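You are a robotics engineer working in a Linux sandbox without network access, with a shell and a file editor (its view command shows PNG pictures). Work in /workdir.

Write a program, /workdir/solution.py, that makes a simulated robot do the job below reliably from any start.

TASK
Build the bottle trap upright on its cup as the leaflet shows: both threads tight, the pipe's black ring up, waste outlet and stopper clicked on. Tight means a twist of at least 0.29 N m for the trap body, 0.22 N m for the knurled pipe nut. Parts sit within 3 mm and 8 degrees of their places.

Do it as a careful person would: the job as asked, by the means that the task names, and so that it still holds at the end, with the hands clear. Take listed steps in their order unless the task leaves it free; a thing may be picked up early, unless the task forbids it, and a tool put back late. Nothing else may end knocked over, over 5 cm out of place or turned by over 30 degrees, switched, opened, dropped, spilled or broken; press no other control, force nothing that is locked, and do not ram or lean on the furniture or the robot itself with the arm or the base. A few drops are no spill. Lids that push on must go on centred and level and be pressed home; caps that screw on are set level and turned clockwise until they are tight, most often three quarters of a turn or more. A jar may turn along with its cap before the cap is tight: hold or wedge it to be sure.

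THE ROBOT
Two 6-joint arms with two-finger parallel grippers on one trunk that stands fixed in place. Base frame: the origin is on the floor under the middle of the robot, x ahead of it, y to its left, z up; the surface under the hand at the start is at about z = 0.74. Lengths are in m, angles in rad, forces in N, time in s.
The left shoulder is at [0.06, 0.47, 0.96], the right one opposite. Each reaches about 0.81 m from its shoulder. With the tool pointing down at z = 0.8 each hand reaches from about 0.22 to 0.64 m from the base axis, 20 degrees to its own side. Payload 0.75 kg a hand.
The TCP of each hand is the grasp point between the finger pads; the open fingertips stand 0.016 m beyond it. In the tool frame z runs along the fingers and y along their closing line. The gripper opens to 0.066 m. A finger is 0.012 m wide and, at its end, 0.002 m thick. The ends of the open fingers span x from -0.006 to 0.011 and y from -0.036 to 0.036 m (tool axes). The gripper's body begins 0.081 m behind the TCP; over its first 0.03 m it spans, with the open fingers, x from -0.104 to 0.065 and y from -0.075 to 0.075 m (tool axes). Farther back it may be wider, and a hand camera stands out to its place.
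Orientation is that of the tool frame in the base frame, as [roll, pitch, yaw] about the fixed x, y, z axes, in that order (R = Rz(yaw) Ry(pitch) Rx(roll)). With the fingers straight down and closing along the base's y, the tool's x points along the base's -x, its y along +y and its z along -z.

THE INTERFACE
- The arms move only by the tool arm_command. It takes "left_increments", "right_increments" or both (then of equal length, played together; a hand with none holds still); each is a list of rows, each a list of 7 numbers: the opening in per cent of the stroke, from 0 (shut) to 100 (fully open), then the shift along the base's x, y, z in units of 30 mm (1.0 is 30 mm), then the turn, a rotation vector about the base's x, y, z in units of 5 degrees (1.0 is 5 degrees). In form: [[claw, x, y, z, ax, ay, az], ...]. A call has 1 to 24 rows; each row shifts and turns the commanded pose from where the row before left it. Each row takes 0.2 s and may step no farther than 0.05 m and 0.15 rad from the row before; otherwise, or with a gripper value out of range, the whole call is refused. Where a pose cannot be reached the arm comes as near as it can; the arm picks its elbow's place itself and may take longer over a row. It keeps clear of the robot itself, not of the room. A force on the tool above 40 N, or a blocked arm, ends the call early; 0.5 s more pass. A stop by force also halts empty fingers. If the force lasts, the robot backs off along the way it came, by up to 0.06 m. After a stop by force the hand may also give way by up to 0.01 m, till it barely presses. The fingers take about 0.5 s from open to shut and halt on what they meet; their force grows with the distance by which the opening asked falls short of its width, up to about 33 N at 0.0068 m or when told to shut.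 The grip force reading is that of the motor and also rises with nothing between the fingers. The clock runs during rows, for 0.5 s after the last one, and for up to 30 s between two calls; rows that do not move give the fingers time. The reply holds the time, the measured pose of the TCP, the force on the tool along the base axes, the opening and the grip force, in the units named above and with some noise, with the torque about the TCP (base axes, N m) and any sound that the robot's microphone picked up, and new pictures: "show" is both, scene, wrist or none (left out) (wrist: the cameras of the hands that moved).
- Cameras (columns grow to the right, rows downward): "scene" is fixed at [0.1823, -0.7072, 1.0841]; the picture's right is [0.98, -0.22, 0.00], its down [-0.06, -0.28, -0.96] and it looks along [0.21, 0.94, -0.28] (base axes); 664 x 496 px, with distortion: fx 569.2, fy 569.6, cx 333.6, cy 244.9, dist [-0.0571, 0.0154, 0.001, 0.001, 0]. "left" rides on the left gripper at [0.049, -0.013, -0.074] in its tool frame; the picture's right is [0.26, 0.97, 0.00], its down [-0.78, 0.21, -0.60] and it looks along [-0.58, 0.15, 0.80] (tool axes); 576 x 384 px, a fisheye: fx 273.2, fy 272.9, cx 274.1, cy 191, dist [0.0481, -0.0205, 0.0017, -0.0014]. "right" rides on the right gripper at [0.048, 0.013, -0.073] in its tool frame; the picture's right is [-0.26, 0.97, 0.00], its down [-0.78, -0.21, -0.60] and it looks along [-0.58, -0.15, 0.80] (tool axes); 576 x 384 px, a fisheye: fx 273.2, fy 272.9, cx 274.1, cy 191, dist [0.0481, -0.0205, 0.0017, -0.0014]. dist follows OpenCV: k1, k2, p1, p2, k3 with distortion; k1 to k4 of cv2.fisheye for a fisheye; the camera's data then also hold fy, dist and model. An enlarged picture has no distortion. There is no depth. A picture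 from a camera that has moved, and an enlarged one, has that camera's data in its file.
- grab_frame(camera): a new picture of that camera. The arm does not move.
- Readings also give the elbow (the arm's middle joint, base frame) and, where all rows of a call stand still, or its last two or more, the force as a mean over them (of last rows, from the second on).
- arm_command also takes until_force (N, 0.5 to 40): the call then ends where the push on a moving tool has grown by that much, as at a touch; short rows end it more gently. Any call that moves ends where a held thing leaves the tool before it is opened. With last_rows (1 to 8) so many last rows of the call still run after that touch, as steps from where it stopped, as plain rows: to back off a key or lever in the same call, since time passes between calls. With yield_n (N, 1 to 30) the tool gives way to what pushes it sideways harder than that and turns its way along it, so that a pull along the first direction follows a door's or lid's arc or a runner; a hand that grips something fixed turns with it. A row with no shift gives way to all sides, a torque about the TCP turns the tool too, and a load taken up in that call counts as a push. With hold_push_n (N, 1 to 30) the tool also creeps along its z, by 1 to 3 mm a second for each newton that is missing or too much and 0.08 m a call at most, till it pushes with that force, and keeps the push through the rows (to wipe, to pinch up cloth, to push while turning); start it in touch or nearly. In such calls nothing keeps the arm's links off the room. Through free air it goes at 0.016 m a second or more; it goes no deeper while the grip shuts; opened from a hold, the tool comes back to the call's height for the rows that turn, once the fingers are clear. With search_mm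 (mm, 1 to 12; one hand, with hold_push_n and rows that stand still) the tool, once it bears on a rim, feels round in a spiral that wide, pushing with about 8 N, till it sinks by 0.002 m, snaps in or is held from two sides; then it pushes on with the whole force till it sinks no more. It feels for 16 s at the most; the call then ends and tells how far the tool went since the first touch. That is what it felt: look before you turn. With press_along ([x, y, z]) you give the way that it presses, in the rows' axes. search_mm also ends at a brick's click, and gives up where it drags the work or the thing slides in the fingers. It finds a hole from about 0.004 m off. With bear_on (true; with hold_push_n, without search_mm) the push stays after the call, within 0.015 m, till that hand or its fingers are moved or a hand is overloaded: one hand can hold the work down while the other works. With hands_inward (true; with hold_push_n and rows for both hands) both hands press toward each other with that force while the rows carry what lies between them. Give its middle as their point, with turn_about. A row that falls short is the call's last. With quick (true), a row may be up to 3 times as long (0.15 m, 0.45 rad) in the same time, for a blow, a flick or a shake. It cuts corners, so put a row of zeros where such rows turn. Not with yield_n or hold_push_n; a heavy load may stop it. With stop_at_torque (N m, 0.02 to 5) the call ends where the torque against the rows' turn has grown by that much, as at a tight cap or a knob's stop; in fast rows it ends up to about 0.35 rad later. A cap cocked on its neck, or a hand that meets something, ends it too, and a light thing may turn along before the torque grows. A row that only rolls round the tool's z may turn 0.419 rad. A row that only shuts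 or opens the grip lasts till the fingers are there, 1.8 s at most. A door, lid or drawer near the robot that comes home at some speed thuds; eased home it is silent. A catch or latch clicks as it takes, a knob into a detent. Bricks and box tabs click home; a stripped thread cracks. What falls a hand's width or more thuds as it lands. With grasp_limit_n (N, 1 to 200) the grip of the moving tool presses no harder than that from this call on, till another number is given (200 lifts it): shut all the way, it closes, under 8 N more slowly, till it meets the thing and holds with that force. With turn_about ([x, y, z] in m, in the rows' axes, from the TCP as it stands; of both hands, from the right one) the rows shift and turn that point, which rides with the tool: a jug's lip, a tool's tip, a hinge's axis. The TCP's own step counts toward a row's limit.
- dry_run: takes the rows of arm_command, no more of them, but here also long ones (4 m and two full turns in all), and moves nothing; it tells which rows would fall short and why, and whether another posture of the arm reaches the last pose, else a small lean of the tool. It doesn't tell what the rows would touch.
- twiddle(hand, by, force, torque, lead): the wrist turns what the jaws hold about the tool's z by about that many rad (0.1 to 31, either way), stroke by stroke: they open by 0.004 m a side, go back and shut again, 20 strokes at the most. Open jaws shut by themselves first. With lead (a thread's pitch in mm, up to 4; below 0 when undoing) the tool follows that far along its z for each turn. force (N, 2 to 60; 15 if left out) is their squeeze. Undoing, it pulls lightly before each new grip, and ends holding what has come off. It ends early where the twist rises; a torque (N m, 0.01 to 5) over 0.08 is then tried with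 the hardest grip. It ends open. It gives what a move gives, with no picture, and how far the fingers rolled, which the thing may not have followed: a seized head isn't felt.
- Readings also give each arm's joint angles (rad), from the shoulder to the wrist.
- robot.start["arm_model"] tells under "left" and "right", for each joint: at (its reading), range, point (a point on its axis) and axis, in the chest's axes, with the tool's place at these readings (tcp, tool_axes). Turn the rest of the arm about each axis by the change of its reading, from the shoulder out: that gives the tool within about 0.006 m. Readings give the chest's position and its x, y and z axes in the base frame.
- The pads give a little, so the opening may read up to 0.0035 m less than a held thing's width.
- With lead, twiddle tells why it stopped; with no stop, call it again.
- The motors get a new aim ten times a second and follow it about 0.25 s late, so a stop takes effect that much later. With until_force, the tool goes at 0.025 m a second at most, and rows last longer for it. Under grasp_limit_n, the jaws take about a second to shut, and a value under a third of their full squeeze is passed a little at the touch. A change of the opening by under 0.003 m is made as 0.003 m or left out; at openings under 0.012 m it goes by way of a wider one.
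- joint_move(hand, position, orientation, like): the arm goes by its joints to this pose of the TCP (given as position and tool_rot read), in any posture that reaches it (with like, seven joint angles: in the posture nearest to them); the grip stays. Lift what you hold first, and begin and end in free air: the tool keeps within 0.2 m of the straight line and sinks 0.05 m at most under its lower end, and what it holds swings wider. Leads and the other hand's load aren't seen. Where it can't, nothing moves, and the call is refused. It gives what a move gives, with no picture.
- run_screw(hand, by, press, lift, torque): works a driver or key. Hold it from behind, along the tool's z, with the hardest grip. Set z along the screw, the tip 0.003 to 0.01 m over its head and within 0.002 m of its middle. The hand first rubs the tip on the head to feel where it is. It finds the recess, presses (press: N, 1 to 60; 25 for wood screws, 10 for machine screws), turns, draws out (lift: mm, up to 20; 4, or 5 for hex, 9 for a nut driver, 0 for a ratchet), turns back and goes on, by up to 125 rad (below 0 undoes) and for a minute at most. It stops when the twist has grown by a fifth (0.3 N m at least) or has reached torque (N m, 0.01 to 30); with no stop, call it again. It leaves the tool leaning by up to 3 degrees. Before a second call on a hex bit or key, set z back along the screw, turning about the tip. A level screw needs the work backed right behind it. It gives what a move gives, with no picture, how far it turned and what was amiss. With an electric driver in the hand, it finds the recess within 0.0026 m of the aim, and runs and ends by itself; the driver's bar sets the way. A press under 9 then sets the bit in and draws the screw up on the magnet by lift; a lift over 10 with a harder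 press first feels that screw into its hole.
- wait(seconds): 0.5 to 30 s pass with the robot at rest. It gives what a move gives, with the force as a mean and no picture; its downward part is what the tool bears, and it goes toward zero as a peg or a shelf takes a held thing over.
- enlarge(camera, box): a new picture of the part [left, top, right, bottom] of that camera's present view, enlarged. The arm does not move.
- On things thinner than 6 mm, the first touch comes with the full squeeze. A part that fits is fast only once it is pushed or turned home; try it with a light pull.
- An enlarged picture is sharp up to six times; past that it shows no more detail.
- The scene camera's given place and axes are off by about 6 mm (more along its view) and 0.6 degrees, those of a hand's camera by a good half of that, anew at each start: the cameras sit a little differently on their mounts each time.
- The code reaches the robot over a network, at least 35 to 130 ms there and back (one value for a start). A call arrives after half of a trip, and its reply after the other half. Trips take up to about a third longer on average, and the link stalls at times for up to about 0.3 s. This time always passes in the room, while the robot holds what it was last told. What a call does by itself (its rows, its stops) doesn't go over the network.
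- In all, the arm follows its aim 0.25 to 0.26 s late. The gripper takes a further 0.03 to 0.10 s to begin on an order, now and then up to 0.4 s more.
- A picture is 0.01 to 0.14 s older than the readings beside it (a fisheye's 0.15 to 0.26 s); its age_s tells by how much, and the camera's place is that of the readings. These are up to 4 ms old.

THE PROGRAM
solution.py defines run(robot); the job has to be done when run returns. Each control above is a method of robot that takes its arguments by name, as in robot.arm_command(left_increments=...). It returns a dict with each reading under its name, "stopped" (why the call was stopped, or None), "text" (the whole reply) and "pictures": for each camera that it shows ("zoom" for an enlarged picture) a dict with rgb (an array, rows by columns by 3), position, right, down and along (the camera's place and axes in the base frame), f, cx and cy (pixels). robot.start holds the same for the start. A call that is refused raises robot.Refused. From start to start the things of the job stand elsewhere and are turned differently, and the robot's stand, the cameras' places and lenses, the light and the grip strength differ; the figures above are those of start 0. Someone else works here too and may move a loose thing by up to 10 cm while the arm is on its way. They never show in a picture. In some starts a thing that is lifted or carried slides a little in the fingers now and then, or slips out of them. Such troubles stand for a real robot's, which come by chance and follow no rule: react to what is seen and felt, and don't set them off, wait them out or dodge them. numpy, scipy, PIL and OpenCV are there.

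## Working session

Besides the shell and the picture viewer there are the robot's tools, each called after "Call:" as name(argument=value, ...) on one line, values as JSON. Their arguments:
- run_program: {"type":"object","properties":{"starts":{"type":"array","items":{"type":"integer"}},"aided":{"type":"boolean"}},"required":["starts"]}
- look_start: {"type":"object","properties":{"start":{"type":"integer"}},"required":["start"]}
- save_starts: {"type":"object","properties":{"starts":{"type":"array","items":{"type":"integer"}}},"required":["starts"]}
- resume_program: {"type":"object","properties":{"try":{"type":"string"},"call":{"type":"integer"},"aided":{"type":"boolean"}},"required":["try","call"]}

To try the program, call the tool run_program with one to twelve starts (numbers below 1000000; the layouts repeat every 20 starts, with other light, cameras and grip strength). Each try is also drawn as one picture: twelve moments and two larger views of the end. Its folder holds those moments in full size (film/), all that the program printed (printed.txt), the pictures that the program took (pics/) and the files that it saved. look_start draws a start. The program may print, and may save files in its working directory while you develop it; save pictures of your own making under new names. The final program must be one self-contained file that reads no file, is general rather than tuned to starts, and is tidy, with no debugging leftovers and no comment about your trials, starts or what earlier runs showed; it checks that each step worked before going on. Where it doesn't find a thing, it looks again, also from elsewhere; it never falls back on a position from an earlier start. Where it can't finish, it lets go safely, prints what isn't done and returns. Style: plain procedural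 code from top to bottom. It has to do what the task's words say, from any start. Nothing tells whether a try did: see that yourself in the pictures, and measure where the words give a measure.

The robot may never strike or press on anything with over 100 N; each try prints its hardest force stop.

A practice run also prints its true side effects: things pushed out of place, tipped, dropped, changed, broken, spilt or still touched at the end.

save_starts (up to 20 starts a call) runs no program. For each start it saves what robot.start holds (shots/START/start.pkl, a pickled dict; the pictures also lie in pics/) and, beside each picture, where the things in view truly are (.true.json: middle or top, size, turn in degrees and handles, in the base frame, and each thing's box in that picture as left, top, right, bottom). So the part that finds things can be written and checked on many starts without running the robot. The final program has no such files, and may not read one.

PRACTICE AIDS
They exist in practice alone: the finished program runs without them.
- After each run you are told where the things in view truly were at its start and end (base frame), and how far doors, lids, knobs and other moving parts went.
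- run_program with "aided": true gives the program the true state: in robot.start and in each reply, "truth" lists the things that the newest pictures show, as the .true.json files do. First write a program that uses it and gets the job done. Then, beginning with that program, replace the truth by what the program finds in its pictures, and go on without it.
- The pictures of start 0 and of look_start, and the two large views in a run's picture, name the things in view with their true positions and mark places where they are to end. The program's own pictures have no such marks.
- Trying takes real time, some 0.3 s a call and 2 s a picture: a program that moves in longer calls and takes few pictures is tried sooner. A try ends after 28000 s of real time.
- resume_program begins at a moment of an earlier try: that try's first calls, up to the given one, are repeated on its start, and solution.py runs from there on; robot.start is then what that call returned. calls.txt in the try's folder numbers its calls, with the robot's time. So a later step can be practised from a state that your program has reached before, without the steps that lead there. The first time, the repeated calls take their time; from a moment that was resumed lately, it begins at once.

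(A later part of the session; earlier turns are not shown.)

```bash
cd /workdir/dev; cat dbg.py mk.sh last.sh lib.py; cat e6.py e9.py e10.py
```

```text
import pickle,copy,base64
np.set_printoptions(precision=2, suppress=True, linewidth=220)
TRUE={'cup':'trap cup','seal':'cup seal','washer':'pipe washer','body':'trap body','pipe':'inlet pipe','nut':'knurled pipe nut','outlet':'waste outlet','sieve':'hair sieve','stopper':'mushroom stopper'}
LOG=[]; FITS=[]; _call=call; _fit=fit
def call(name, **kw):
    r=_call(name, **kw); state['n']=state.get('n',0)+1
    LOG.append(dict(n=state['n'],name=name,tag=state.get('tag'),kw=kw,r={k:v for k,v in r.items() if k!='pictures'},cmd={h:arms[h].get('command') for h in arms}))
    if r.get('truth'): state['truth']={**state.get('truth',{}),**{t['name']:t for t in r['truth']}}
    if r['stopped']: print('STOP',state['n'],r['stopped'])
    extra=[l for l in r['text'].split('\n') if l and not l.startswith(('left_','right_','t:','chest','left joints','right joints','stops so far')) and name not in('enlarge','grab_frame')]
    if extra: print('  TEXT',state['n'],extra)
    return r
def fit(view,thing,others=(),**kw):
    t=_fit(view,thing,others,**kw); FITS.append(dict(n=state['n'],tag=state.get('tag'),view={k:v for k,v in view.items() if k!='smooth'},guess=thing,thing=t,others=list(others)))
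    print(f"  fit {state['n']} {list(t['parts'])} base {t['base']*1e3} moved {(t['base']-thing['base'])*1e3} axis {np.degrees(t['axis'][:2])} m {t['match']:.2f}")
    return t
def save():
    for f in FITS:
        if isinstance(f['view']['rgb'],np.ndarray) and f['view']['rgb'].ndim==3: f['view']['rgb']=cv2.imencode('.jpg',f['view']['rgb'],[1,95])[1].tobytes()
    pickle.dump(dict(log=LOG,fits=FITS,arms=arms,sightings=sightings),open('log.pkl','wb'))
def checkpoint(name,**extra):
    print('CHECKPOINT',name,state['n'],'t',state['reading']['t'])
    pickle.dump(dict(state={k:v for k,v in state.items() if k not in('robot','reading')},reading={k:v for k,v in state['reading'].items() if k!='pictures'},arms=arms,sightings=sightings,extra=extra),open(f'ck_{name}.pkl','wb'))
def restore(robot):
    d=pickle.loads(base64.b64decode(RESUME)); state.update(d['state'],robot=robot,reading=d['reading']); arms.update(d['arms']); sightings[:]=d['sightings']
    for a in arms.values():
        if 'lag' not in a: a.update(lag=np.r_[SAG,FRICTION],doubt=np.diag([3e-3]*6+[1e-3]*6)**2)
    return d['extra']
def init(robot):
    state.update(robot=robot,reading=robot.start,n=0,lenses={h:{k:v for k,v in robot.start['pictures'][h].items() if k!='rgb'} for h in HANDS},scene={k:v for k,v in robot.start['pictures']['scene'].items() if k!='rgb'})
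    if 'truth' in robot.start: state['truth']={t['name']:t for t in robot.start['truth']}
    for h in HANDS: set_up_arm(h)
def true_thing(n):
    t=state['truth'][TRUE[n]]; y=np.radians(t['yaw']); s=np.array([np.cos(y),np.sin(y),0]); b=np.array([*t['centre'][:2],t['foot_top_z'][0]])
    return dict(parts={n:0.},base=b-s*0.0135*(n=='body'),axis=UP,spout=s,mark=new_mark())
def tr(*names):
    for n in names: t=state['truth'][TRUE[n]]; print('    truth',n,t['centre'],t['foot_top_z'],'yaw',t['yaw'],'tilt',t['tilt'])
def rep(h,tag=''):
    p,R,_=pose(h); print(f"{state['n']:3d} t={state['reading']['t']:.1f} {tag:10s} tcp={p*1e3} z={np.degrees(R[:2,2])} lag={((joints(h)-arms[h]['command'])*1e3).round(0)} F={reading(h,'force')} M={reading(h,'moment')} gap={reading(h,'finger_gap')} grip={reading(h,'grasp_force')}")
def scene_zoom(P,rad):
    s=state['scene']; v={**s,'at':np.array(s['position']),'axes':np.array([s['right'],s['down'],s['along']]).T,'model':None}; u,w=project(v,np.array(P)); hh=min(240,max(41,v['f']*rad/np.linalg.norm(v['at']-P))); hw=hh*4/3
    u=np.clip(u,hw,664-hw); w=np.clip(w,hh,496-hh)
    return call('enlarge',camera='scene',box=[int(u-hw),int(w-hh),int(u+hw),int(w+hh)])
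O=np.zeros(3)
def run(robot):
    try: main(robot)
    finally: save()
def roll_of(h):
    return (joints(h)[5]+arms[h]['offset'][5])*arms[h]['spin']
def closing_yaw(h):
    y=pose(h)[1][:,1]; return math.atan2(y[1],y[0])
def approach(h,th,tilt,P,zgrip,roll=0,hover=0.035):
    floor=th['base'][2]; H=height_of(th)
    for up in (H+0.07,H+hover):
        move(h,P,upright(tilt),np.r_[th['base'][:2],floor+up],roll=roll)
        th=sight(h,fit(look(h,[th],0.02),th,span=0.02),floor); print('  offsets',np.degrees(arms[h]['offset']),arms[h]['shift']*1e3,th['base']*1e3)
    move(h,P,upright(tilt),th['base']+UP*(H+0.008),speed=0.012); rep(h,'above')
    th=sight(h,fit(look(h,[th]),th),floor)
    move(h,P,upright(tilt),th['base']+UP*zgrip,speed=0.008); rep(h,'at grip'); print('  err',(pose(h,None,P)[0]-th['base']-UP*zgrip)*1e3)
    return th
def lean_on(h,q,push):
    a=arms[h]; J=pose(h,q)[2]
    down=solve(h,q,O,pose(h,q)[1].T@UP,pose(h,q)[0]-UP*0.01)-q
    way=np.where(np.abs(down)>0.003,np.sign(down),0)
    return command_for(h,q,way)-push*J[2]/STIFFNESS
def shot(P,rad=0.08):
    scene_zoom(P,rad)
def truth_line(*names):
    t=state['truth']; print('    truth',[(n,t[TRUE[n]]['centre'][:2],t[TRUE[n]]['foot_top_z'][0],'yaw',t[TRUE[n]]['yaw'],'tilt',t[TRUE[n]]['tilt']) for n in names])
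#!/bin/bash
# mk.sh [-r checkpoint.pkl] extra files...   (p1..p5 always first)
cd /workdir; R=""; if [ "$1" = "-r" ]; then R=$2; shift; shift; fi
cat dev/p1_geo.py dev/p2_shapes.py dev/p3_vis.py dev/p4_mot.py dev/p5_see.py "$@" > solution.py
if [ -n "$R" ]; then echo "RESUME='$(base64 -w0 $R)'" >> solution.py; python3 -c "import pickle;print('resume at call',pickle.load(open('$R','rb'))['state']['n'])"; fi
python3 -m py_compile solution.py
#!/bin/bash
# last.sh [cols width first count]: printed text and zoom pictures of the newest run
cd /workdir; R=$(ls -d runs/* | sort | tail -1); echo $R; cat $R/printed.txt | cut -c1-210
python3 dev/sheet.py ${1:-4} ${2:-400} $(ls $R/pics/*zoom.png | tail -n +${3:-1} | head -${4:-16})
# dev loader: exec this to get the program's functions plus helpers
import sys,pickle,json,os,glob; sys.path.insert(0,'/workdir/dev')
from sheet import sheet
from param_shapes import SYM,TRUE,FIXED
NAME={v:k for k,v in TRUE.items()}
for f in ('p1_geo','p2_shapes','p3_vis'):
    if os.path.exists(f'/workdir/dev/{f}.py'): exec(open(f'/workdir/dev/{f}.py').read())
np.set_printoptions(precision=2, suppress=True, linewidth=220)
def nominal(h):
    s=-1 if h=='left' else 1
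    return np.array([48.4,12.8*s,-74.1])/1e3,nearest_rotation(np.array([[-0.2555*s,0.9667,0],[-0.776,-0.2055*s,-0.596],[-0.5765,-0.1525*s,0.803]]).T)
def overlay(view,things,sc=1,crop=None):
    im=cv2.resize(view['rgb'][...,::-1].copy(),None,fx=sc,fy=sc,interpolation=cv2.INTER_CUBIC); allp=[]
    for k,t in enumerate(things):
        pts,_=outline(view,t,0.0015,[o for o in things if o is not t]); px=(project(view,pts)+0.5)*sc-0.5; allp.append(px)
        for u,v in px: cv2.circle(im,(int(u*16),int(v*16)),14,[(0,0,255),(0,200,0),(255,0,255)][k%3],-1,cv2.LINE_AA,4)
    if crop and len(px:=np.vstack(allp)):
        c=(px.min(0)+px.max(0))/2; r=int((px.max(0)-px.min(0)).max()/2+12*sc); im=cv2.getRectSubPix(im,(2*r,2*r),(float(c[0]),float(c[1])))
    return im
def pose_of(r,h): return np.array(r[h+'_position']),Rotation.from_euler('xyz',r[h+'_tool_rot']).as_matrix()
def hand_view(pic,r,h,eye):
    p,R=pose_of(r,h); g=r[h+'_finger_gap']
    return make_view(pic,p+R@eye,R@nominal(h)[1],[(p+R[:,1]*s*g/2,R*[1,s,1]) for s in (-1,1)])
O=np.zeros(3)
def run(robot):
    try: main(robot)
    finally: save()
def approach(h,th,tilt,tip,zgrip,roll=0,hover=0.035):
    floor=th['base'][2]; H=height_of(th); P=np.array([0.002 if tilt else 0,0,tip])
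    for up in (H+0.07,H+hover):
        move(h,P,upright(tilt),np.r_[th['base'][:2],floor+up],roll=roll)
        th=sight(h,fit(look(h,[th],0.02),th,span=0.02),floor); print('  offsets',np.degrees(arms[h]['offset']),arms[h]['shift']*1e3,th['base']*1e3)
    move(h,P,upright(tilt),th['base']+UP*(H+0.008),speed=0.012); rep(h,'above')
    th=sight(h,fit(look(h,[th]),th),floor)
    move(h,P,upright(tilt),th['base']+UP*zgrip,speed=0.008); rep(h,'at grip'); print('  err',(pose(h,None,P)[0]-th['base']-UP*zgrip)*1e3)
    return th
def main(robot):
    init(robot)
    for h in HANDS: anchor(h); print(h,calibrate_mount(h),arms[h]['eye']*1e3)
    move('right',O,upright(0),np.array([0.3,-0.35,1.0]),roll=0)
    h='left'; cup=true_thing('cup')
    for tilt,up in ((0.5,0.15),(0,0.12)):
        move(h,O,upright(tilt),cup['base']+UP*up,roll=0); call('grab_frame',camera=h); tr('cup')
        cup=sight(h,fit(look(h,[cup],0.025),cup,span=0.025),TABLE); print('  offsets',np.degrees(arms[h]['offset']),arms[h]['shift']*1e3,cup['base']*1e3)
    seal=approach(h,true_thing('seal'),0,0.016,-0.003)
    checkpoint('seal',cup=cup,seal=seal)
    for lim in (3,8,20):
        set_grip(h,0,8,grasp_limit_n=lim); rep(h,f'grip {lim}'); s=fit(look(h,[seal]),seal)
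    set_grip(h,0,8,grasp_limit_n=6); rep(h)
    held=in_tool(h,s); move(h,held['base'],held['axis'],s['base']+UP*0.10,speed=0.02); rep(h,'lifted')
    held=in_tool(h,fit(look(h,[in_room(h,held)]),in_room(h,held))); print('held',held['base']*1e3,held['axis'])
    for up in (0.085,0.070,0.063,0.054,0.047):
        move(h,held['base'],held['axis'],cup['base']+UP*up,speed=0.025 if up>0.08 else 0.005); rep(h,f'over {up}')
        s=in_room(h,held); v=look(h,[s,cup]); s=fit(v,s,[cup],span=0.004,depth=0.004); cup=fit(v,cup,[s],span=0.006,depth=0.006); held=in_tool(h,s)
        print('  rel',(s['base']-cup['base'])*1e3); tr('cup','seal')
    set_grip(h,WIDE,6); scene_zoom(cup['base']+UP*0.05,0.06)
    move(h,O,upright(0),cup['base']+UP*0.11,speed=0.01); look(h,[cup]); tr('cup','seal')
    body=true_thing('body'); move(h,O,upright(0),np.r_[cup['base'][:2],0.9])
    checkpoint('body',cup=cup,body=body)
def main(robot):
    ex=restore(robot); h='left'; cup,seal=ex['cup'],ex['seal']
    P=np.array([0.0034,0,0.016]); W=np.array([0.0034,-0.0252,0.016])
    move(h,P,upright(0),seal['base']+UP*0.02,speed=0.008); rep(h,'up')
    arms[h]['opening']=0.016
    move(h,W,upright(0),seal['base']+UP*0.018,speed=0.015); rep(h,'side')
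    seal=sight(h,fit(look(h,[seal]),seal),0.753)
    move(h,W,upright(0),seal['base']+UP*0.002,speed=0.008); rep(h,'down'); print('  err',(pose(h,None,W)[0]-seal['base'])*1e3)
    s=fit(look(h,[seal]),seal)
    set_grip(h,0,5,grasp_limit_n=200); rep(h,f'grip'); s=fit(look(h,[seal]),seal)
    held=in_tool(h,s); print('held',held['base']*1e3,held['axis'])
    move(h,held['base'],upright(0),seal['base']+UP*0.10,speed=0.02); rep(h,'lifted')
    held=in_tool(h,fit(look(h,[in_room(h,held)]),in_room(h,held))); print('held',held['base']*1e3,held['axis']); tr('seal')
    for up in (0.085,0.070,0.060):
        move(h,held['base'],held['axis'],cup['base']+UP*up,speed=0.025 if up>0.08 else 0.005); rep(h,f'over {up}')
        s=in_room(h,held); v=look(h,[s,cup]); s=fit(v,s,[cup],span=0.004,depth=0.004); cup=fit(v,cup,[s],span=0.006,depth=0.006); held=in_tool(h,s)
        print('  rel',(s['base']-cup['base'])*1e3); tr('cup','seal')
    checkpoint('over',cup=cup,held=held); scene_zoom(cup['base']+UP*0.05,0.06)
    set_grip(h,0.016,4); rep(h,f'open'); look(h,[s,cup]); tr('seal')
    scene_zoom(cup['base']+UP*0.05,0.06)
    arms[h]['opening']=WIDE
    move(h,O,upright(0),cup['base']+UP*0.11,speed=0.01); look(h,[cup]); tr('cup','seal')
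    checkpoint('body',cup=cup)
def main(robot):
    ex=restore(robot); h='left'; cup=ex['cup']; cup['parts']={'cup':0,'seal':0.0446}
    P=np.array([0.0034,0,0.016])
    move(h,P,upright(0),np.r_[cup['base'][:2],0.9])
    body=approach(h,true_thing('body'),0,P,0.0645)
    set_grip(h,0,5,grasp_limit_n=200); rep(h,f'grip'); s=fit(look(h,[body]),body)
    held=in_tool(h,s); print('held',held['base']*1e3,held['axis'])
    move(h,held['base'],upright(0),body['base']+UP*0.09,speed=0.02); rep(h,'lifted')
    held=in_tool(h,fit(look(h,[in_room(h,held)]),in_room(h,held))); print('held',held['base']*1e3,np.degrees(held['axis'])); tr('body')
    out=unit(np.r_[(cup['base']-arms[h]['points'][0])[:2],0])
    for up,side in ((0.085,0.05),(0.070,0),(0.063,0)):
        move(h,held['base'],held['axis'],cup['base']+UP*up+out*side,speed=0.025 if up>0.08 else 0.008); rep(h,f'over {up}')
        s=in_room(h,held); v=look(h,[s,cup]); s=fit(v,s,[cup],span=0.004,depth=0.004); c=fit(v,cup,[s],span=0.006,depth=0.006); held=in_tool(h,s)
        if side: cup=c
        print('  rel',(s['base']-cup['base'])*1e3,(s['base']-c['base'])*1e3); tr('cup','body')
    scene_zoom(cup['base']+UP*0.07,0.07)
    checkpoint('over',cup=cup,held=held)
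    for up in (0.056,0.050,0.044):
        move(h,held['base'],held['axis'],cup['base']+UP*up,speed=0.004,learn=False); rep(h,f'down {up}'); print('  rel',(in_room(h,held)['base']-cup['base'])*1e3)
        scene_zoom(cup['base']+UP*0.07,0.07); tr('cup','body')
    checkpoint('on',cup=cup,held=held)
```

```bash
cd /workdir/dev; cat e13.py e14.py; cat ../runs/018_start0/printed.txt | cut -c1-220; cat showfits.py sheet.py
```

```text
def main(robot):
    ex=restore(robot); h='left'; cup,body=ex['cup'],ex['body']; a=arms[h]; P=np.array([0.0,0,0.016])
    def show(tag):
        rep(h,tag); scene_zoom(cup['base']+UP*0.07,0.07); t=state['truth']
        print('    roll',round(np.degrees(roll_of(h)),1),[(n,t[TRUE[n]]['yaw'],t[TRUE[n]]['foot_top_z'][0],t[TRUE[n]]['tilt']) for n in ('cup','body')],'rel',(t['trap body']['yaw']-t['trap cup']['yaw'])%360,t['trap cup']['centre'],round(pose(h,None,P)[0][2]*1e3,2))
    def regrip():
        set_grip(h,WIDE); move(h,P,upright(0),body['base']+UP*0.072,speed=0.008)
        move(h,P,upright(0),body['base']+UP*0.072,roll=-2.9); rep(h,'back')
        b={**body,'spout':None}; b=fit(look(h,[b]),b,span=0.005,depth=0.005)
        if b['match']>0.5: body['base']=b['base']+(b['axis']-UP)*0.065
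        move(h,P,upright(0),body['base']+UP*0.0655,speed=0.008); ok=settle(h,P,upright(0),body['base']+UP*0.0655); print('settled',ok,(pose(h,None,P)[0]-body['base'])*1e3)
        set_grip(h,0,5); show('gripped'); assert 0.037<reading(h,'finger_gap')<0.042
        return solve(h,joints(h),P,upright(0),pose(h,None,P)[0])
    q=regrip(); checkpoint('regripped',cup=cup,body=body,q=q); ang=0
    for push,by in [(8,0.4)]*7+[(15,0.25)]*2+[(22,0.25)]*2+[(28,0.25)]*2+[(33,0.2)]*2:
        c=lean_on(h,q,push)
        r=play(h,[c+np.r_[0,0,0,0,0,a['spin']*(ang+by*min(max(j,0),4)/4)] for j in range(-1,8)]); ang+=by; show(f'push {push}')
        if r['stopped']: break
def main(robot):
    ex=restore(robot); h='left'; cup,body,q=ex['cup'],ex['body'],ex['q']; a=arms[h]; P=np.array([0.0,0,0.016])
    def show(tag):
        rep(h,tag); rep('right',tag); scene_zoom(body['base']+UP*0.03,0.11); t=state['truth']
        print('    roll',round(np.degrees(roll_of(h)),1),[(n,t[TRUE[n]]['yaw'],t[TRUE[n]]['foot_top_z'][0],t[TRUE[n]]['tilt']) for n in ('cup','body')],'rel',(t['trap body']['yaw']-t['trap cup']['yaw'])%360,t['trap cup']['centre'],round(pose(h,None,P)[0][2]*1e3,2))
    def release(roll):
        set_grip(h,WIDE); body['base'][:2]=pose(h,None,P)[0][:2]; move(h,P,upright(0),body['base']+UP*0.072,speed=0.008)
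        move(h,P,upright(0),body['base']+UP*0.072,roll=roll); rep(h,'back')
    def regrip():
        b={**body,'spout':None}; b=fit(look(h,[b]),b,span=0.005,depth=0.005)
        if b['match']>0.5: body['base']=b['base']+(b['axis']-UP)*0.065
        move(h,P,upright(0),body['base']+UP*0.066,speed=0.008); ok=settle(h,P,upright(0),body['base']+UP*0.066); print('settled',ok,(pose(h,None,P)[0]-body['base'])*1e3)
        set_grip(h,0,5); show('gripped'); assert 0.037<reading(h,'finger_gap')<0.042
        return solve(h,joints(h),P,upright(0),pose(h,None,P)[0])
    def stroke(q,by,push):
        c=lean_on(h,q,push); n=int(by/0.13)+1
        return play(h,[c+np.r_[0,0,0,0,0,a['spin']*by*min(max(j,0),n)/n] for j in range(-1,n+4)])
    r=stroke(q,5.8,15); show('snug'); print(r['text'])
    away=body['base']-arms['right']['points'][0]; away=math.atan2(away[1],away[0])
    by=(math.radians(state['truth']['trap body']['yaw'])-away-0.3)%(2*math.pi); print('by',by)
    release(-2.9); stroke(regrip(),by,8); show('aimed')
    roll=roll_of(h)+closing_yaw(h)-(away+math.pi/2)-0.45; roll=(roll+math.pi/2)%math.pi-math.pi/2
    release(roll); print('roll',roll,'closing',np.degrees(closing_yaw(h)),'away',np.degrees(away))
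    g='right'; G=np.array([0.0034,0,0.013]); T=math.radians(62); out=np.array([math.cos(away),math.sin(away),0]); back=-out*math.sin(T)+UP*math.cos(T)
    st={'parts':{'cup':0,'seal':0.0446,'body':0.050},'base':np.r_[body['base'][:2],TABLE],'axis':UP,'spout':turn(UP*0.3)@out,'mark':new_mark()}
    checkpoint('beforehold',st=st,body=body)
    for d,t in ((0.22,0.7),(0.13,T),(0.06,T)):
        move(g,G,upright(t),st['base']+UP*0.034+back*d,roll=0); call('grab_frame',camera=g)
        f=fit(look(g,[st],0.02),st,span=0.03 if d>0.2 else 0.012,depth=0.02)
        if f['match']>0.5: st=sight(g,f,TABLE); print('  offsets',np.degrees(arms[g]['offset']),arms[g]['shift']*1e3,st['base']*1e3)
    move(g,G,upright(T),st['base']+UP*0.034,speed=0.012); print('settled',settle(g,G,upright(T),st['base']+UP*0.034)); look(g,[st])
    set_grip(g,0,5); show('held')
    q=regrip(); checkpoint('held',st=st,body=body,q=q)
    c=lean_on(h,q,4)
    for k in range(1,13):
        r=play(h,[c+np.r_[0,0,0,0,0,a['spin']*(k*0.04 if k<10 else 0.36+(k-9)*0.15)]]*4); show(f'step {k}')
        if r['stopped']: break
157 t=220.3 snug       tcp=[459.21 125.14 869.76] z=[-0.3   0.09] lag=[ -8. -10. -15.   1.  -5.   6.] F=[2.4, -0.4, 20.0] M=[0.22, 0.0, 0.0] gap=0.0387 grip=32.5
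157 t=220.3 snug       tcp=[ 299.72 -354.   1004.19] z=[1.19 0.03] lag=[-0. 10.  3. -1.  3.  5.] F=[0.2, 0.1, -0.6] M=[0.0, 0.02, 0.05] gap=0.066 grip=0.1
    roll 165.5 [('cup', 58.0, 0.74, 0), ('body', 1.0, 0.79, 0)] rel 303.0 [0.451, 0.109, 0.77] 853.76
t: 220.3
left_position: [0.4507, 0.105, 0.8722]
left_tool_rot: [3.073, -0.01, -0.477]
left_force: [2.4, -0.4, 20.0]
left_mean force: [1.57, -1.19, 20.35]
left_moment: [0.22, 0.0, 0.0]
left_finger_gap: 0.0387
left_grasp_force: 32.5
left_joint angles: [0.728, 0.703, 0.0, 1.133, 0.065, 1.278, -2.909]
left_elbow: [0.239, 0.3111, 1.1501]
right_position: [0.2999, -0.3539, 1.0042]
right_tool_rot: [-3.133, 0.019, -2.684]
right_force: [0.2, 0.1, -0.6]
right_mean force: [-0.1, -0.05, 0.21]
right_moment: [0.0, 0.02, 0.05]
right_finger_gap: 0.066
right_grasp_force: 0.1
right_joint angles: [0.457, -0.298, 0.0, 2.072, -0.009, 1.351, 0.0]
right_elbow: [0.032, -0.4842, 1.264]
left joints allow a turn about the tool's z of: [0.0, -5.934]
chest position: [-0.0005, 0.0001, 0.9599]
chest axes: [[1.0, 0.0, 0.0003], [0.0, 1.0, 0.0001], [-0.0003, -0.0001, 1.0]]
by 5.0213853089528335
163 t=239.1 back       tcp=[456.95 127.26 881.71] z=[ 0.07 -0.18] lag=[-4. 28. 14.  1. -8. -6.] F=[-2.7, 3.0, -1.7] M=[-0.11, -0.07, 0.03] gap=0.0657 grip=0.0
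  fit 164 ['body'] base [457.95 125.49 791.26] moved [ 1.24 -1.89 -0.44] axis [ 0.4  -0.39] m 0.62
settled False [ 1.52  0.72 67.29]
170 t=247.0 gripped    tcp=[460.01 125.79 874.62] z=[0.17 0.03] lag=[ -3.  28.  13.  -2. -13.  -3.] F=[2.7, -3.6, -0.3] M=[0.14, 0.06, -0.03] gap=0.0387 grip=32.9
170 t=247.0 gripped    tcp=[ 299.69 -353.93 1004.19] z=[1.2  0.02] lag=[-0. 10.  3. -1.  3.  4.] F=[-0.4, 0.4, 0.0] M=[0.01, 0.02, -0.01] gap=0.066 grip=0.0
    roll -166.0 [('cup', 58.0, 0.74, 1), ('body', 0.0, 0.789, 1)] rel 302.0 [0.452, 0.109, 0.77] 858.62
173 t=257.0 aimed      tcp=[460.48 127.35 873.4 ] z=[-0.15 -0.09] lag=[ -7.  -3.   1.   0. -14.   4.] F=[1.9, -2.1, 13.8] M=[0.07, -0.03, 0.08] gap=0.0387 grip=33.4
173 t=257.0 aimed      tcp=[ 299.69 -353.93 1004.19] z=[1.2  0.02] lag=[-0. 10.  3. -1.  3.  4.] F=[-1.5, -0.4, 0.0] M=[0.0, -0.01, 0.01] gap=0.066 grip=0.0
    roll 121.2 [('cup', 132.0, 0.74, 0), ('body', 74.0, 0.79, 0)] rel 302.0 [0.452, 0.109, 0.77] 857.4
177 t=263.7 back       tcp=[459.91 128.43 880.45] z=[ 0.03 -0.16] lag=[-6. 15. 13. -3. -6. -7.] F=[-1.1, 0.7, 0.4] M=[0.0, 0.12, 0.03] gap=0.0657 grip=0.0
roll 1.0072350704645858 closing -8.248985376859386 away 56.10708063408302
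CHECKPOINT beforehold 177 t 263.7
  fit 180 ['cup', 'seal', 'body'] base [462.42  96.65 734.03] moved [  3.67 -32.34  -5.97] axis [ 4.76 -2.81] m 0.59
  offsets [ 0.   -0.08 -0.08 -4.15 -0.4  -3.35] [-0.  0. -0.] [467.1   99.66 740.  ]
  fit 183 ['cup', 'seal', 'body'] base [462.98 103.04 740.69] moved [-4.12  3.38  0.69] axis [ 0.52 -0.74] m 0.62
  offsets [-0.   -0.11 -0.09 -3.01 -0.24 -4.95] [0.   0.   0.05] [465.36 100.83 740.2 ]
  fit 186 ['cup', 'seal', 'body'] base [464.95 100.87 740.49] moved [-0.41  0.04  0.29] axis [ 0.14 -0.13] m 0.61
  offsets [-0.   -0.08 -0.1  -2.99 -0.25 -5.06] [-0.   -0.    0.07] [465.02 100.8  740.25]
settled True
192 t=284.0 held       tcp=[459.93 128.22 879.  ] z=[ 0.08 -0.09] lag=[-5. 17. 14. -5. -9. -6.] F=[-0.2, 0.2, 0.3] M=[0.01, 0.07, 0.02] gap=0.0657 grip=0.0
192 t=284.0 held       tcp=[459.67  92.96 783.97] z=[29.47 41.01] lag=[ 2. 29.  5.  4. 10. -6.] F=[0.2, -0.9, 0.0] M=[0.12, -0.09, -0.01] gap=0.0522 grip=32.7
    roll 57.8 [('cup', 132.0, 0.74, 0), ('body', 74.0, 0.79, 0)] rel 302.0 [0.452, 0.109, 0.77] 863.0
  fit 194 ['body'] base [458.57 127.86 791.24] moved [-0.18 -1.13 -0.01] axis [0.04 0.16] m 0.59
settled False [ 1.48 -0.13 68.07]
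200 t=292.0 gripped    tcp=[460.21 127.83 875.35] z=[ 0.16 -0.25] lag=[ -4.  28.  12.  -1. -12.  -4.] F=[2.3, -2.0, 1.2] M=[0.13, 0.05, 0.03] gap=0.039 grip=33.4
200 t=292.0 gripped    tcp=[460.48  92.85 784.71] z=[29.53 40.99] lag=[ 1. 28.  3.  6. 11. -5.] F=[0.4, -0.3, 0.0] M=[0.12, -0.06, -0.03] gap=0.0522 grip=32.9
    roll 57.9 [('cup', 132.0, 0.741, 0), ('body', 74.0, 0.791, 0)] rel 302.0 [0.453, 0.109, 0.771] 859.35
CHECKPOINT held 201 t 292.0
202 t=293.4 step 1     tcp=[459.78 128.41 874.6 ] z=[-0.04 -0.07] lag=[ -4.   3.   7.  -1. -14.  15.] F=[0.0, -1.5, 7.5] M=[0.04, -0.11, 0.16] gap=0.039 grip=31.9
202 t=293.4 step 1     tcp=[459.66  93.   784.1 ] z=[29.42 40.94] lag=[ 2. 28.  3.  6. 15. -2.] F=[1.2, 0.7, -0.3] M=[0.02, 0.0, -0.18] gap=0.0522 grip=32.6
    roll 59.1 [('cup', 132.0, 0.74, 1), ('body', 74.0, 0.79, 1)] rel 302.0 [0.452, 0.109, 0.77] 858.6
204 t=294.9 step 2     tcp=[459.82 128.66 874.47] z=[-0.09 -0.06] lag=[ -5.   3.   7.  -0. -13.  35.] F=[-3.2, 2.6, 6.7] M=[0.02, -0.14, 0.28] gap=0.0387 grip=32.5
204 t=294.9 step 2     tcp=[459.67  92.94 783.99] z=[29.42 40.93] lag=[ 2. 28.  3.  6. 15. -1.] F=[0.1, -0.2, -0.7] M=[0.0, -0.06, -0.21] gap=0.0522 grip=32.5
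    roll 60.2 [('cup', 132.0, 0.74, 1), ('body', 74.0, 0.79, 1)] rel 302.0 [0.452, 0.109, 0.77] 858.47
206 t=296.3 step 3     tcp=[459.86 128.76 874.3 ] z=[-0.1  -0.05] lag=[ -5.   3.   7.  -0. -13.  40.] F=[-4.1, 2.9, 7.8] M=[-0.03, -0.19, 0.4] gap=0.0387 grip=32.0
206 t=296.3 step 3     tcp=[459.67  92.95 784.  ] z=[29.43 40.93] lag=[ 2. 28.  3.  6. 15. -1.] F=[-0.7, 0.9, 0.4] M=[-0.03, -0.08, -0.32] gap=0.0522 grip=32.3
    roll 62.2 [('cup', 132.0, 0.74, 1), ('body', 74.0, 0.79, 1)] rel 302.0 [0.452, 0.109, 0.77] 858.3
208 t=297.8 step 4     tcp=[459.92 129.05 874.13] z=[-0.2  -0.06] lag=[ -6.   4.   7.   1. -12.  51.] F=[-3.7, 3.2, 7.3] M=[-0.04, -0.14, 0.46] gap=0.0387 grip=31.8
208 t=297.8 step 4     tcp=[459.67  92.95 784.  ] z=[29.43 40.93] lag=[ 2. 28.  3.  6. 15. -1.] F=[-0.8, 0.9, 0.9] M=[-0.05, -0.11, -0.4] gap=0.0522 grip=33.1
    roll 63.9 [('cup', 132.0, 0.74, 1), ('body', 74.0, 0.79, 1)] rel 302.0 [0.452, 0.109, 0.77] 858.13
210 t=299.2 step 5     tcp=[460.55 128.6  873.77] z=[-0.1  -0.19] lag=[ -6.   5.   6.   1. -15.  55.] F=[1.3, -2.1, 9.4] M=[0.14, 0.09, 0.51] gap=0.0387 grip=31.9
210 t=299.2 step 5     tcp=[459.96  92.7  783.96] z=[29.44 40.91] lag=[ 2. 28.  3.  6. 16.  5.] F=[0.6, 0.6, 0.0] M=[-0.05, -0.14, -0.45] gap=0.0522 grip=33.7
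    roll 66.0 [('cup', 131.0, 0.74, 1), ('body', 73.0, 0.79, 1)] rel 302.0 [0.453, 0.109, 0.77] 857.77
212 t=300.7 step 6     tcp=[460.55 129.27 873.81] z=[-0.3  -0.23] lag=[ -8.   5.   6.   4. -13.  58.] F=[-1.8, 2.1, 5.8] M=[-0.06, -0.2, 0.5] gap=0.0387 grip=32.8
212 t=300.7 step 6     tcp=[459.71  92.89 783.97] z=[29.42 40.92] lag=[ 2. 28.  3.  6. 16.  6.] F=[-0.6, 0.6, -0.1] M=[-0.12, -0.09, -0.46] gap=0.0522 grip=33.0
    roll 68.0 [('cup', 130.0, 0.74, 1), ('body', 72.0, 0.79, 1)] rel 302.0 [0.452, 0.109, 0.77] 857.81
214 t=302.1 step 7     tcp=[460.4  128.99 873.81] z=[-0.33 -0.28] lag=[ -8.   5.   6.   5. -13.  45.] F=[-0.8, -0.1, 7.7] M=[0.05, -0.02, 0.43] gap=0.0387 grip=33.0
214 t=302.1 step 7     tcp=[459.71  92.93 784.01] z=[29.43 40.93] lag=[ 2. 28.  3.  6. 15.  8.] F=[0.1, 1.2, 0.1] M=[-0.03, 0.0, -0.38] gap=0.0519 grip=32.0
    roll 71.1 [('cup', 128.0, 0.74, 1), ('body', 70.0, 0.79, 1)] rel 302.0 [0.452, 0.109, 0.77] 857.81
216 t=303.6 step 8     tcp=[459.99 128.35 873.82] z=[-0.23 -0.21] lag=[ -6.   5.   6.   3. -14.  60.] F=[-2.5, 0.6, 6.0] M=[-0.2, -0.21, 0.58] gap=0.0387 grip=31.8
216 t=303.6 step 8     tcp=[459.7   92.92 783.93] z=[29.43 40.92] lag=[ 2. 28.  3.  6. 15.  8.] F=[0.5, 0.9, -0.9] M=[-0.1, -0.07, -0.52] gap=0.0519 grip=31.5
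    roll 72.5 [('cup', 127.0, 0.74, 1), ('body', 69.0, 0.79, 1)] rel 302.0 [0.452, 0.108, 0.77] 857.82
218 t=305.0 step 9     tcp=[460.87 128.64 873.83] z=[-0.15 -0.36] lag=[ -8.   5.   6.   4. -17.  53.] F=[2.8, -2.9, 11.7] M=[0.09, 0.03, 0.49] gap=0.039 grip=32.3
218 t=305.0 step 9     tcp=[459.91  92.77 783.98] z=[29.45 40.91] lag=[ 2. 28.  3.  7. 16. 13.] F=[1.4, 3.0, -0.3] M=[-0.14, 0.12, -0.5] gap=0.0519 grip=31.4
    roll 75.2 [('cup', 127.0, 0.74, 1), ('body', 69.0, 0.79, 1)] rel 302.0 [0.452, 0.108, 0.77] 857.83
220 t=306.6 step 10    tcp=[462.72 131.65 873.53] z=[-0.    0.14] lag=[-11.   6.   5.  -4. -13.  13.] F=[-3.5, 4.0, 7.0] M=[-0.14, -0.22, 0.17] gap=0.0372 grip=27.1
220 t=306.6 step 10    tcp=[459.61  92.87 783.79] z=[29.4  40.93] lag=[ 2. 28.  4.  4. 15.  4.] F=[0.8, 2.6, 0.7] M=[-0.01, 0.09, -0.16] gap=0.0519 grip=31.9
    roll 86.1 [('cup', 127.0, 0.74, 0), ('body', 69.0, 0.79, 0)] rel 302.0 [0.452, 0.108, 0.77] 857.53
222 t=308.8 step 11    tcp=[466.58 136.69 872.83] z=[0.04 0.33] lag=[-22.   7.   6.  -8. -14. -16.] F=[-1.1, 3.5, 6.4] M=[0.0, -0.15, -0.16] gap=0.0285 grip=32.9
222 t=308.8 step 11    tcp=[458.05  94.08 784.37] z=[29.3  41.08] lag=[ 5. 28.  5.  0. 13. -9.] F=[0.5, 0.0, -0.2] M=[0.02, 0.1, 0.14] gap=0.0516 grip=31.1
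    roll 96.3 [('cup', 128.0, 0.74, 2), ('body', 70.0, 0.79, 2)] rel 302.0 [0.45, 0.109, 0.771] 856.83
224 t=310.4 step 12    tcp=[467.75 137.97 873.43] z=[0.   0.37] lag=[-25.   7.   3.  -8. -10.  -8.] F=[4.7, -0.4, 9.1] M=[0.31, 0.23, -0.05] gap=0.0228 grip=33.1
224 t=310.4 step 12    tcp=[456.44  95.22 784.6 ] z=[29.16 41.19] lag=[  7.  27.   5.  -3.  13. -22.] F=[-0.6, -0.1, -0.1] M=[-0.13, -0.12, 0.07] gap=0.0516 grip=31.5
    roll 104.5 [('cup', 128.0, 0.739, 3), ('body', 70.0, 0.789, 3)] rel 302.0 [0.449, 0.11, 0.771] 857.43
exec(open('/workdir/dev/lib.py').read())
def load(run):
    d=pickle.load(open(glob.glob(f'/workdir/runs/{run}*/log.pkl')[0],'rb'))
    for f in d['fits']:
        if isinstance(f['view']['rgb'],bytes): f['view']['rgb']=cv2.imdecode(np.frombuffer(f['view']['rgb'],np.uint8),1)
    return d
if __name__=='__main__':
    d=load(sys.argv[1]); lo,hi=int(sys.argv[2]),int(sys.argv[3]); cols=int(sys.argv[4]) if len(sys.argv)>4 else 4; G={}
    for f in d['fits']:
        if lo<=f['n']<=hi: G.setdefault(f['n'],{})[tuple(f['thing']['parts'])]=f
    sheet([overlay(next(iter(g.values()))['view'],[f['thing'] for f in g.values()]) for g in G.values()],cols,min(576,2000//cols),labels=[f"{n} "+' '.join(f"{f['thing']['match']:.2f}" for f in g.values()) for n,g in G.items()])
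import cv2, numpy as np, sys
def sheet(ims,cols,w,out='view/a.png',labels=None):
    t=[]
    for k,i in enumerate(ims):
        if isinstance(i,str): i=cv2.imread(i)
        i=cv2.resize(i,(w,int(round(i.shape[0]*w/i.shape[1]))),interpolation=cv2.INTER_AREA if i.shape[1]>w else cv2.INTER_CUBIC)
        if labels: cv2.putText(i,str(labels[k]),(4,16),0,0.5,(0,0,0),3); cv2.putText(i,str(labels[k]),(4,16),0,0.5,(0,255,255),1)
        t.append(i)
    rows=[]
    for k in range(0,len(t),cols):
        h=max(i.shape[0] for i in t[k:k+cols]); r=np.zeros((h,w*cols,3),np.uint8)
        for j,i in enumerate(t[k:k+cols]): r[:i.shape[0],j*w:j*w+w]=i
        rows.append(r)
    cv2.imwrite(out,np.vstack(rows))
if __name__=='__main__':
    fs=sys.argv[3:]; sheet(fs,int(sys.argv[1]),int(sys.argv[2]),labels=[f.split('/')[-1][:-4] for f in fs])
```

View /workdir/start0/pics/000_scene.png

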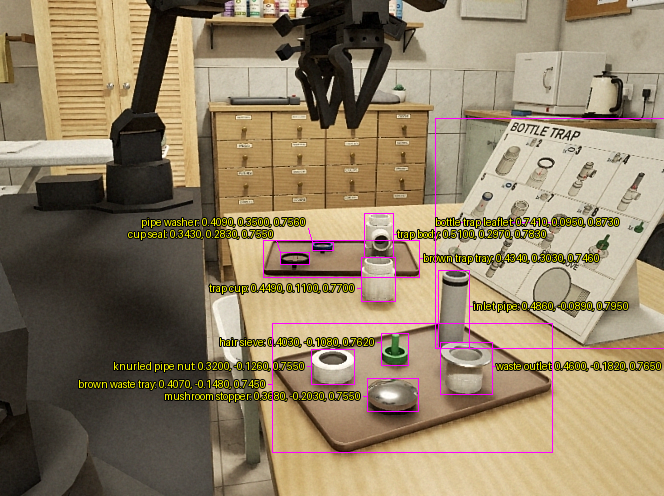

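View /workdir/start0/pics/000_left.png

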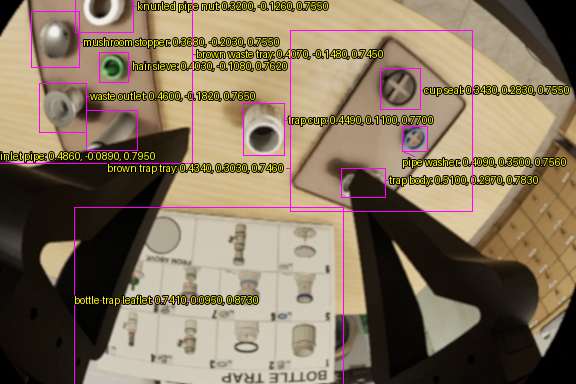

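```bash
cd /workdir; ls runs runs/002*/pics runs/003*/pics | head -100
```

```text
runs:
002_start0
003_start0
004_start0
005_start3
006_start0
007_start0
008_start0
009_start0
010_start0
011_start0
012_start0
013_start0
014_start0
015_start0
015_start3
015_start7
016_start0
017_start0
018_start0

runs/002_start0/pics:
000_left.json
000_left.png
000_right.json
000_right.png
000_scene.json
000_scene.png
001_zoom.json
001_zoom.png
002_zoom.json
002_zoom.png
003_zoom.json
003_zoom.png
004_zoom.json
004_zoom.png
005_zoom.json
005_zoom.png
006_zoom.json
006_zoom.png
007_zoom.json
007_zoom.png
008_zoom.json
008_zoom.png

runs/003_start0/pics:
000_left.json
000_left.png
000_right.json
000_right.png
000_scene.json
000_scene.png
002_left.json
002_left.png
006_zoom.json
006_zoom.png
007_zoom.json
007_zoom.png
```

```bash
cd /workdir; python3 dev/sheet.py 3 664 runs/002_start0/pics/00[1-6]_zoom.png
```

```text
(no output)
```

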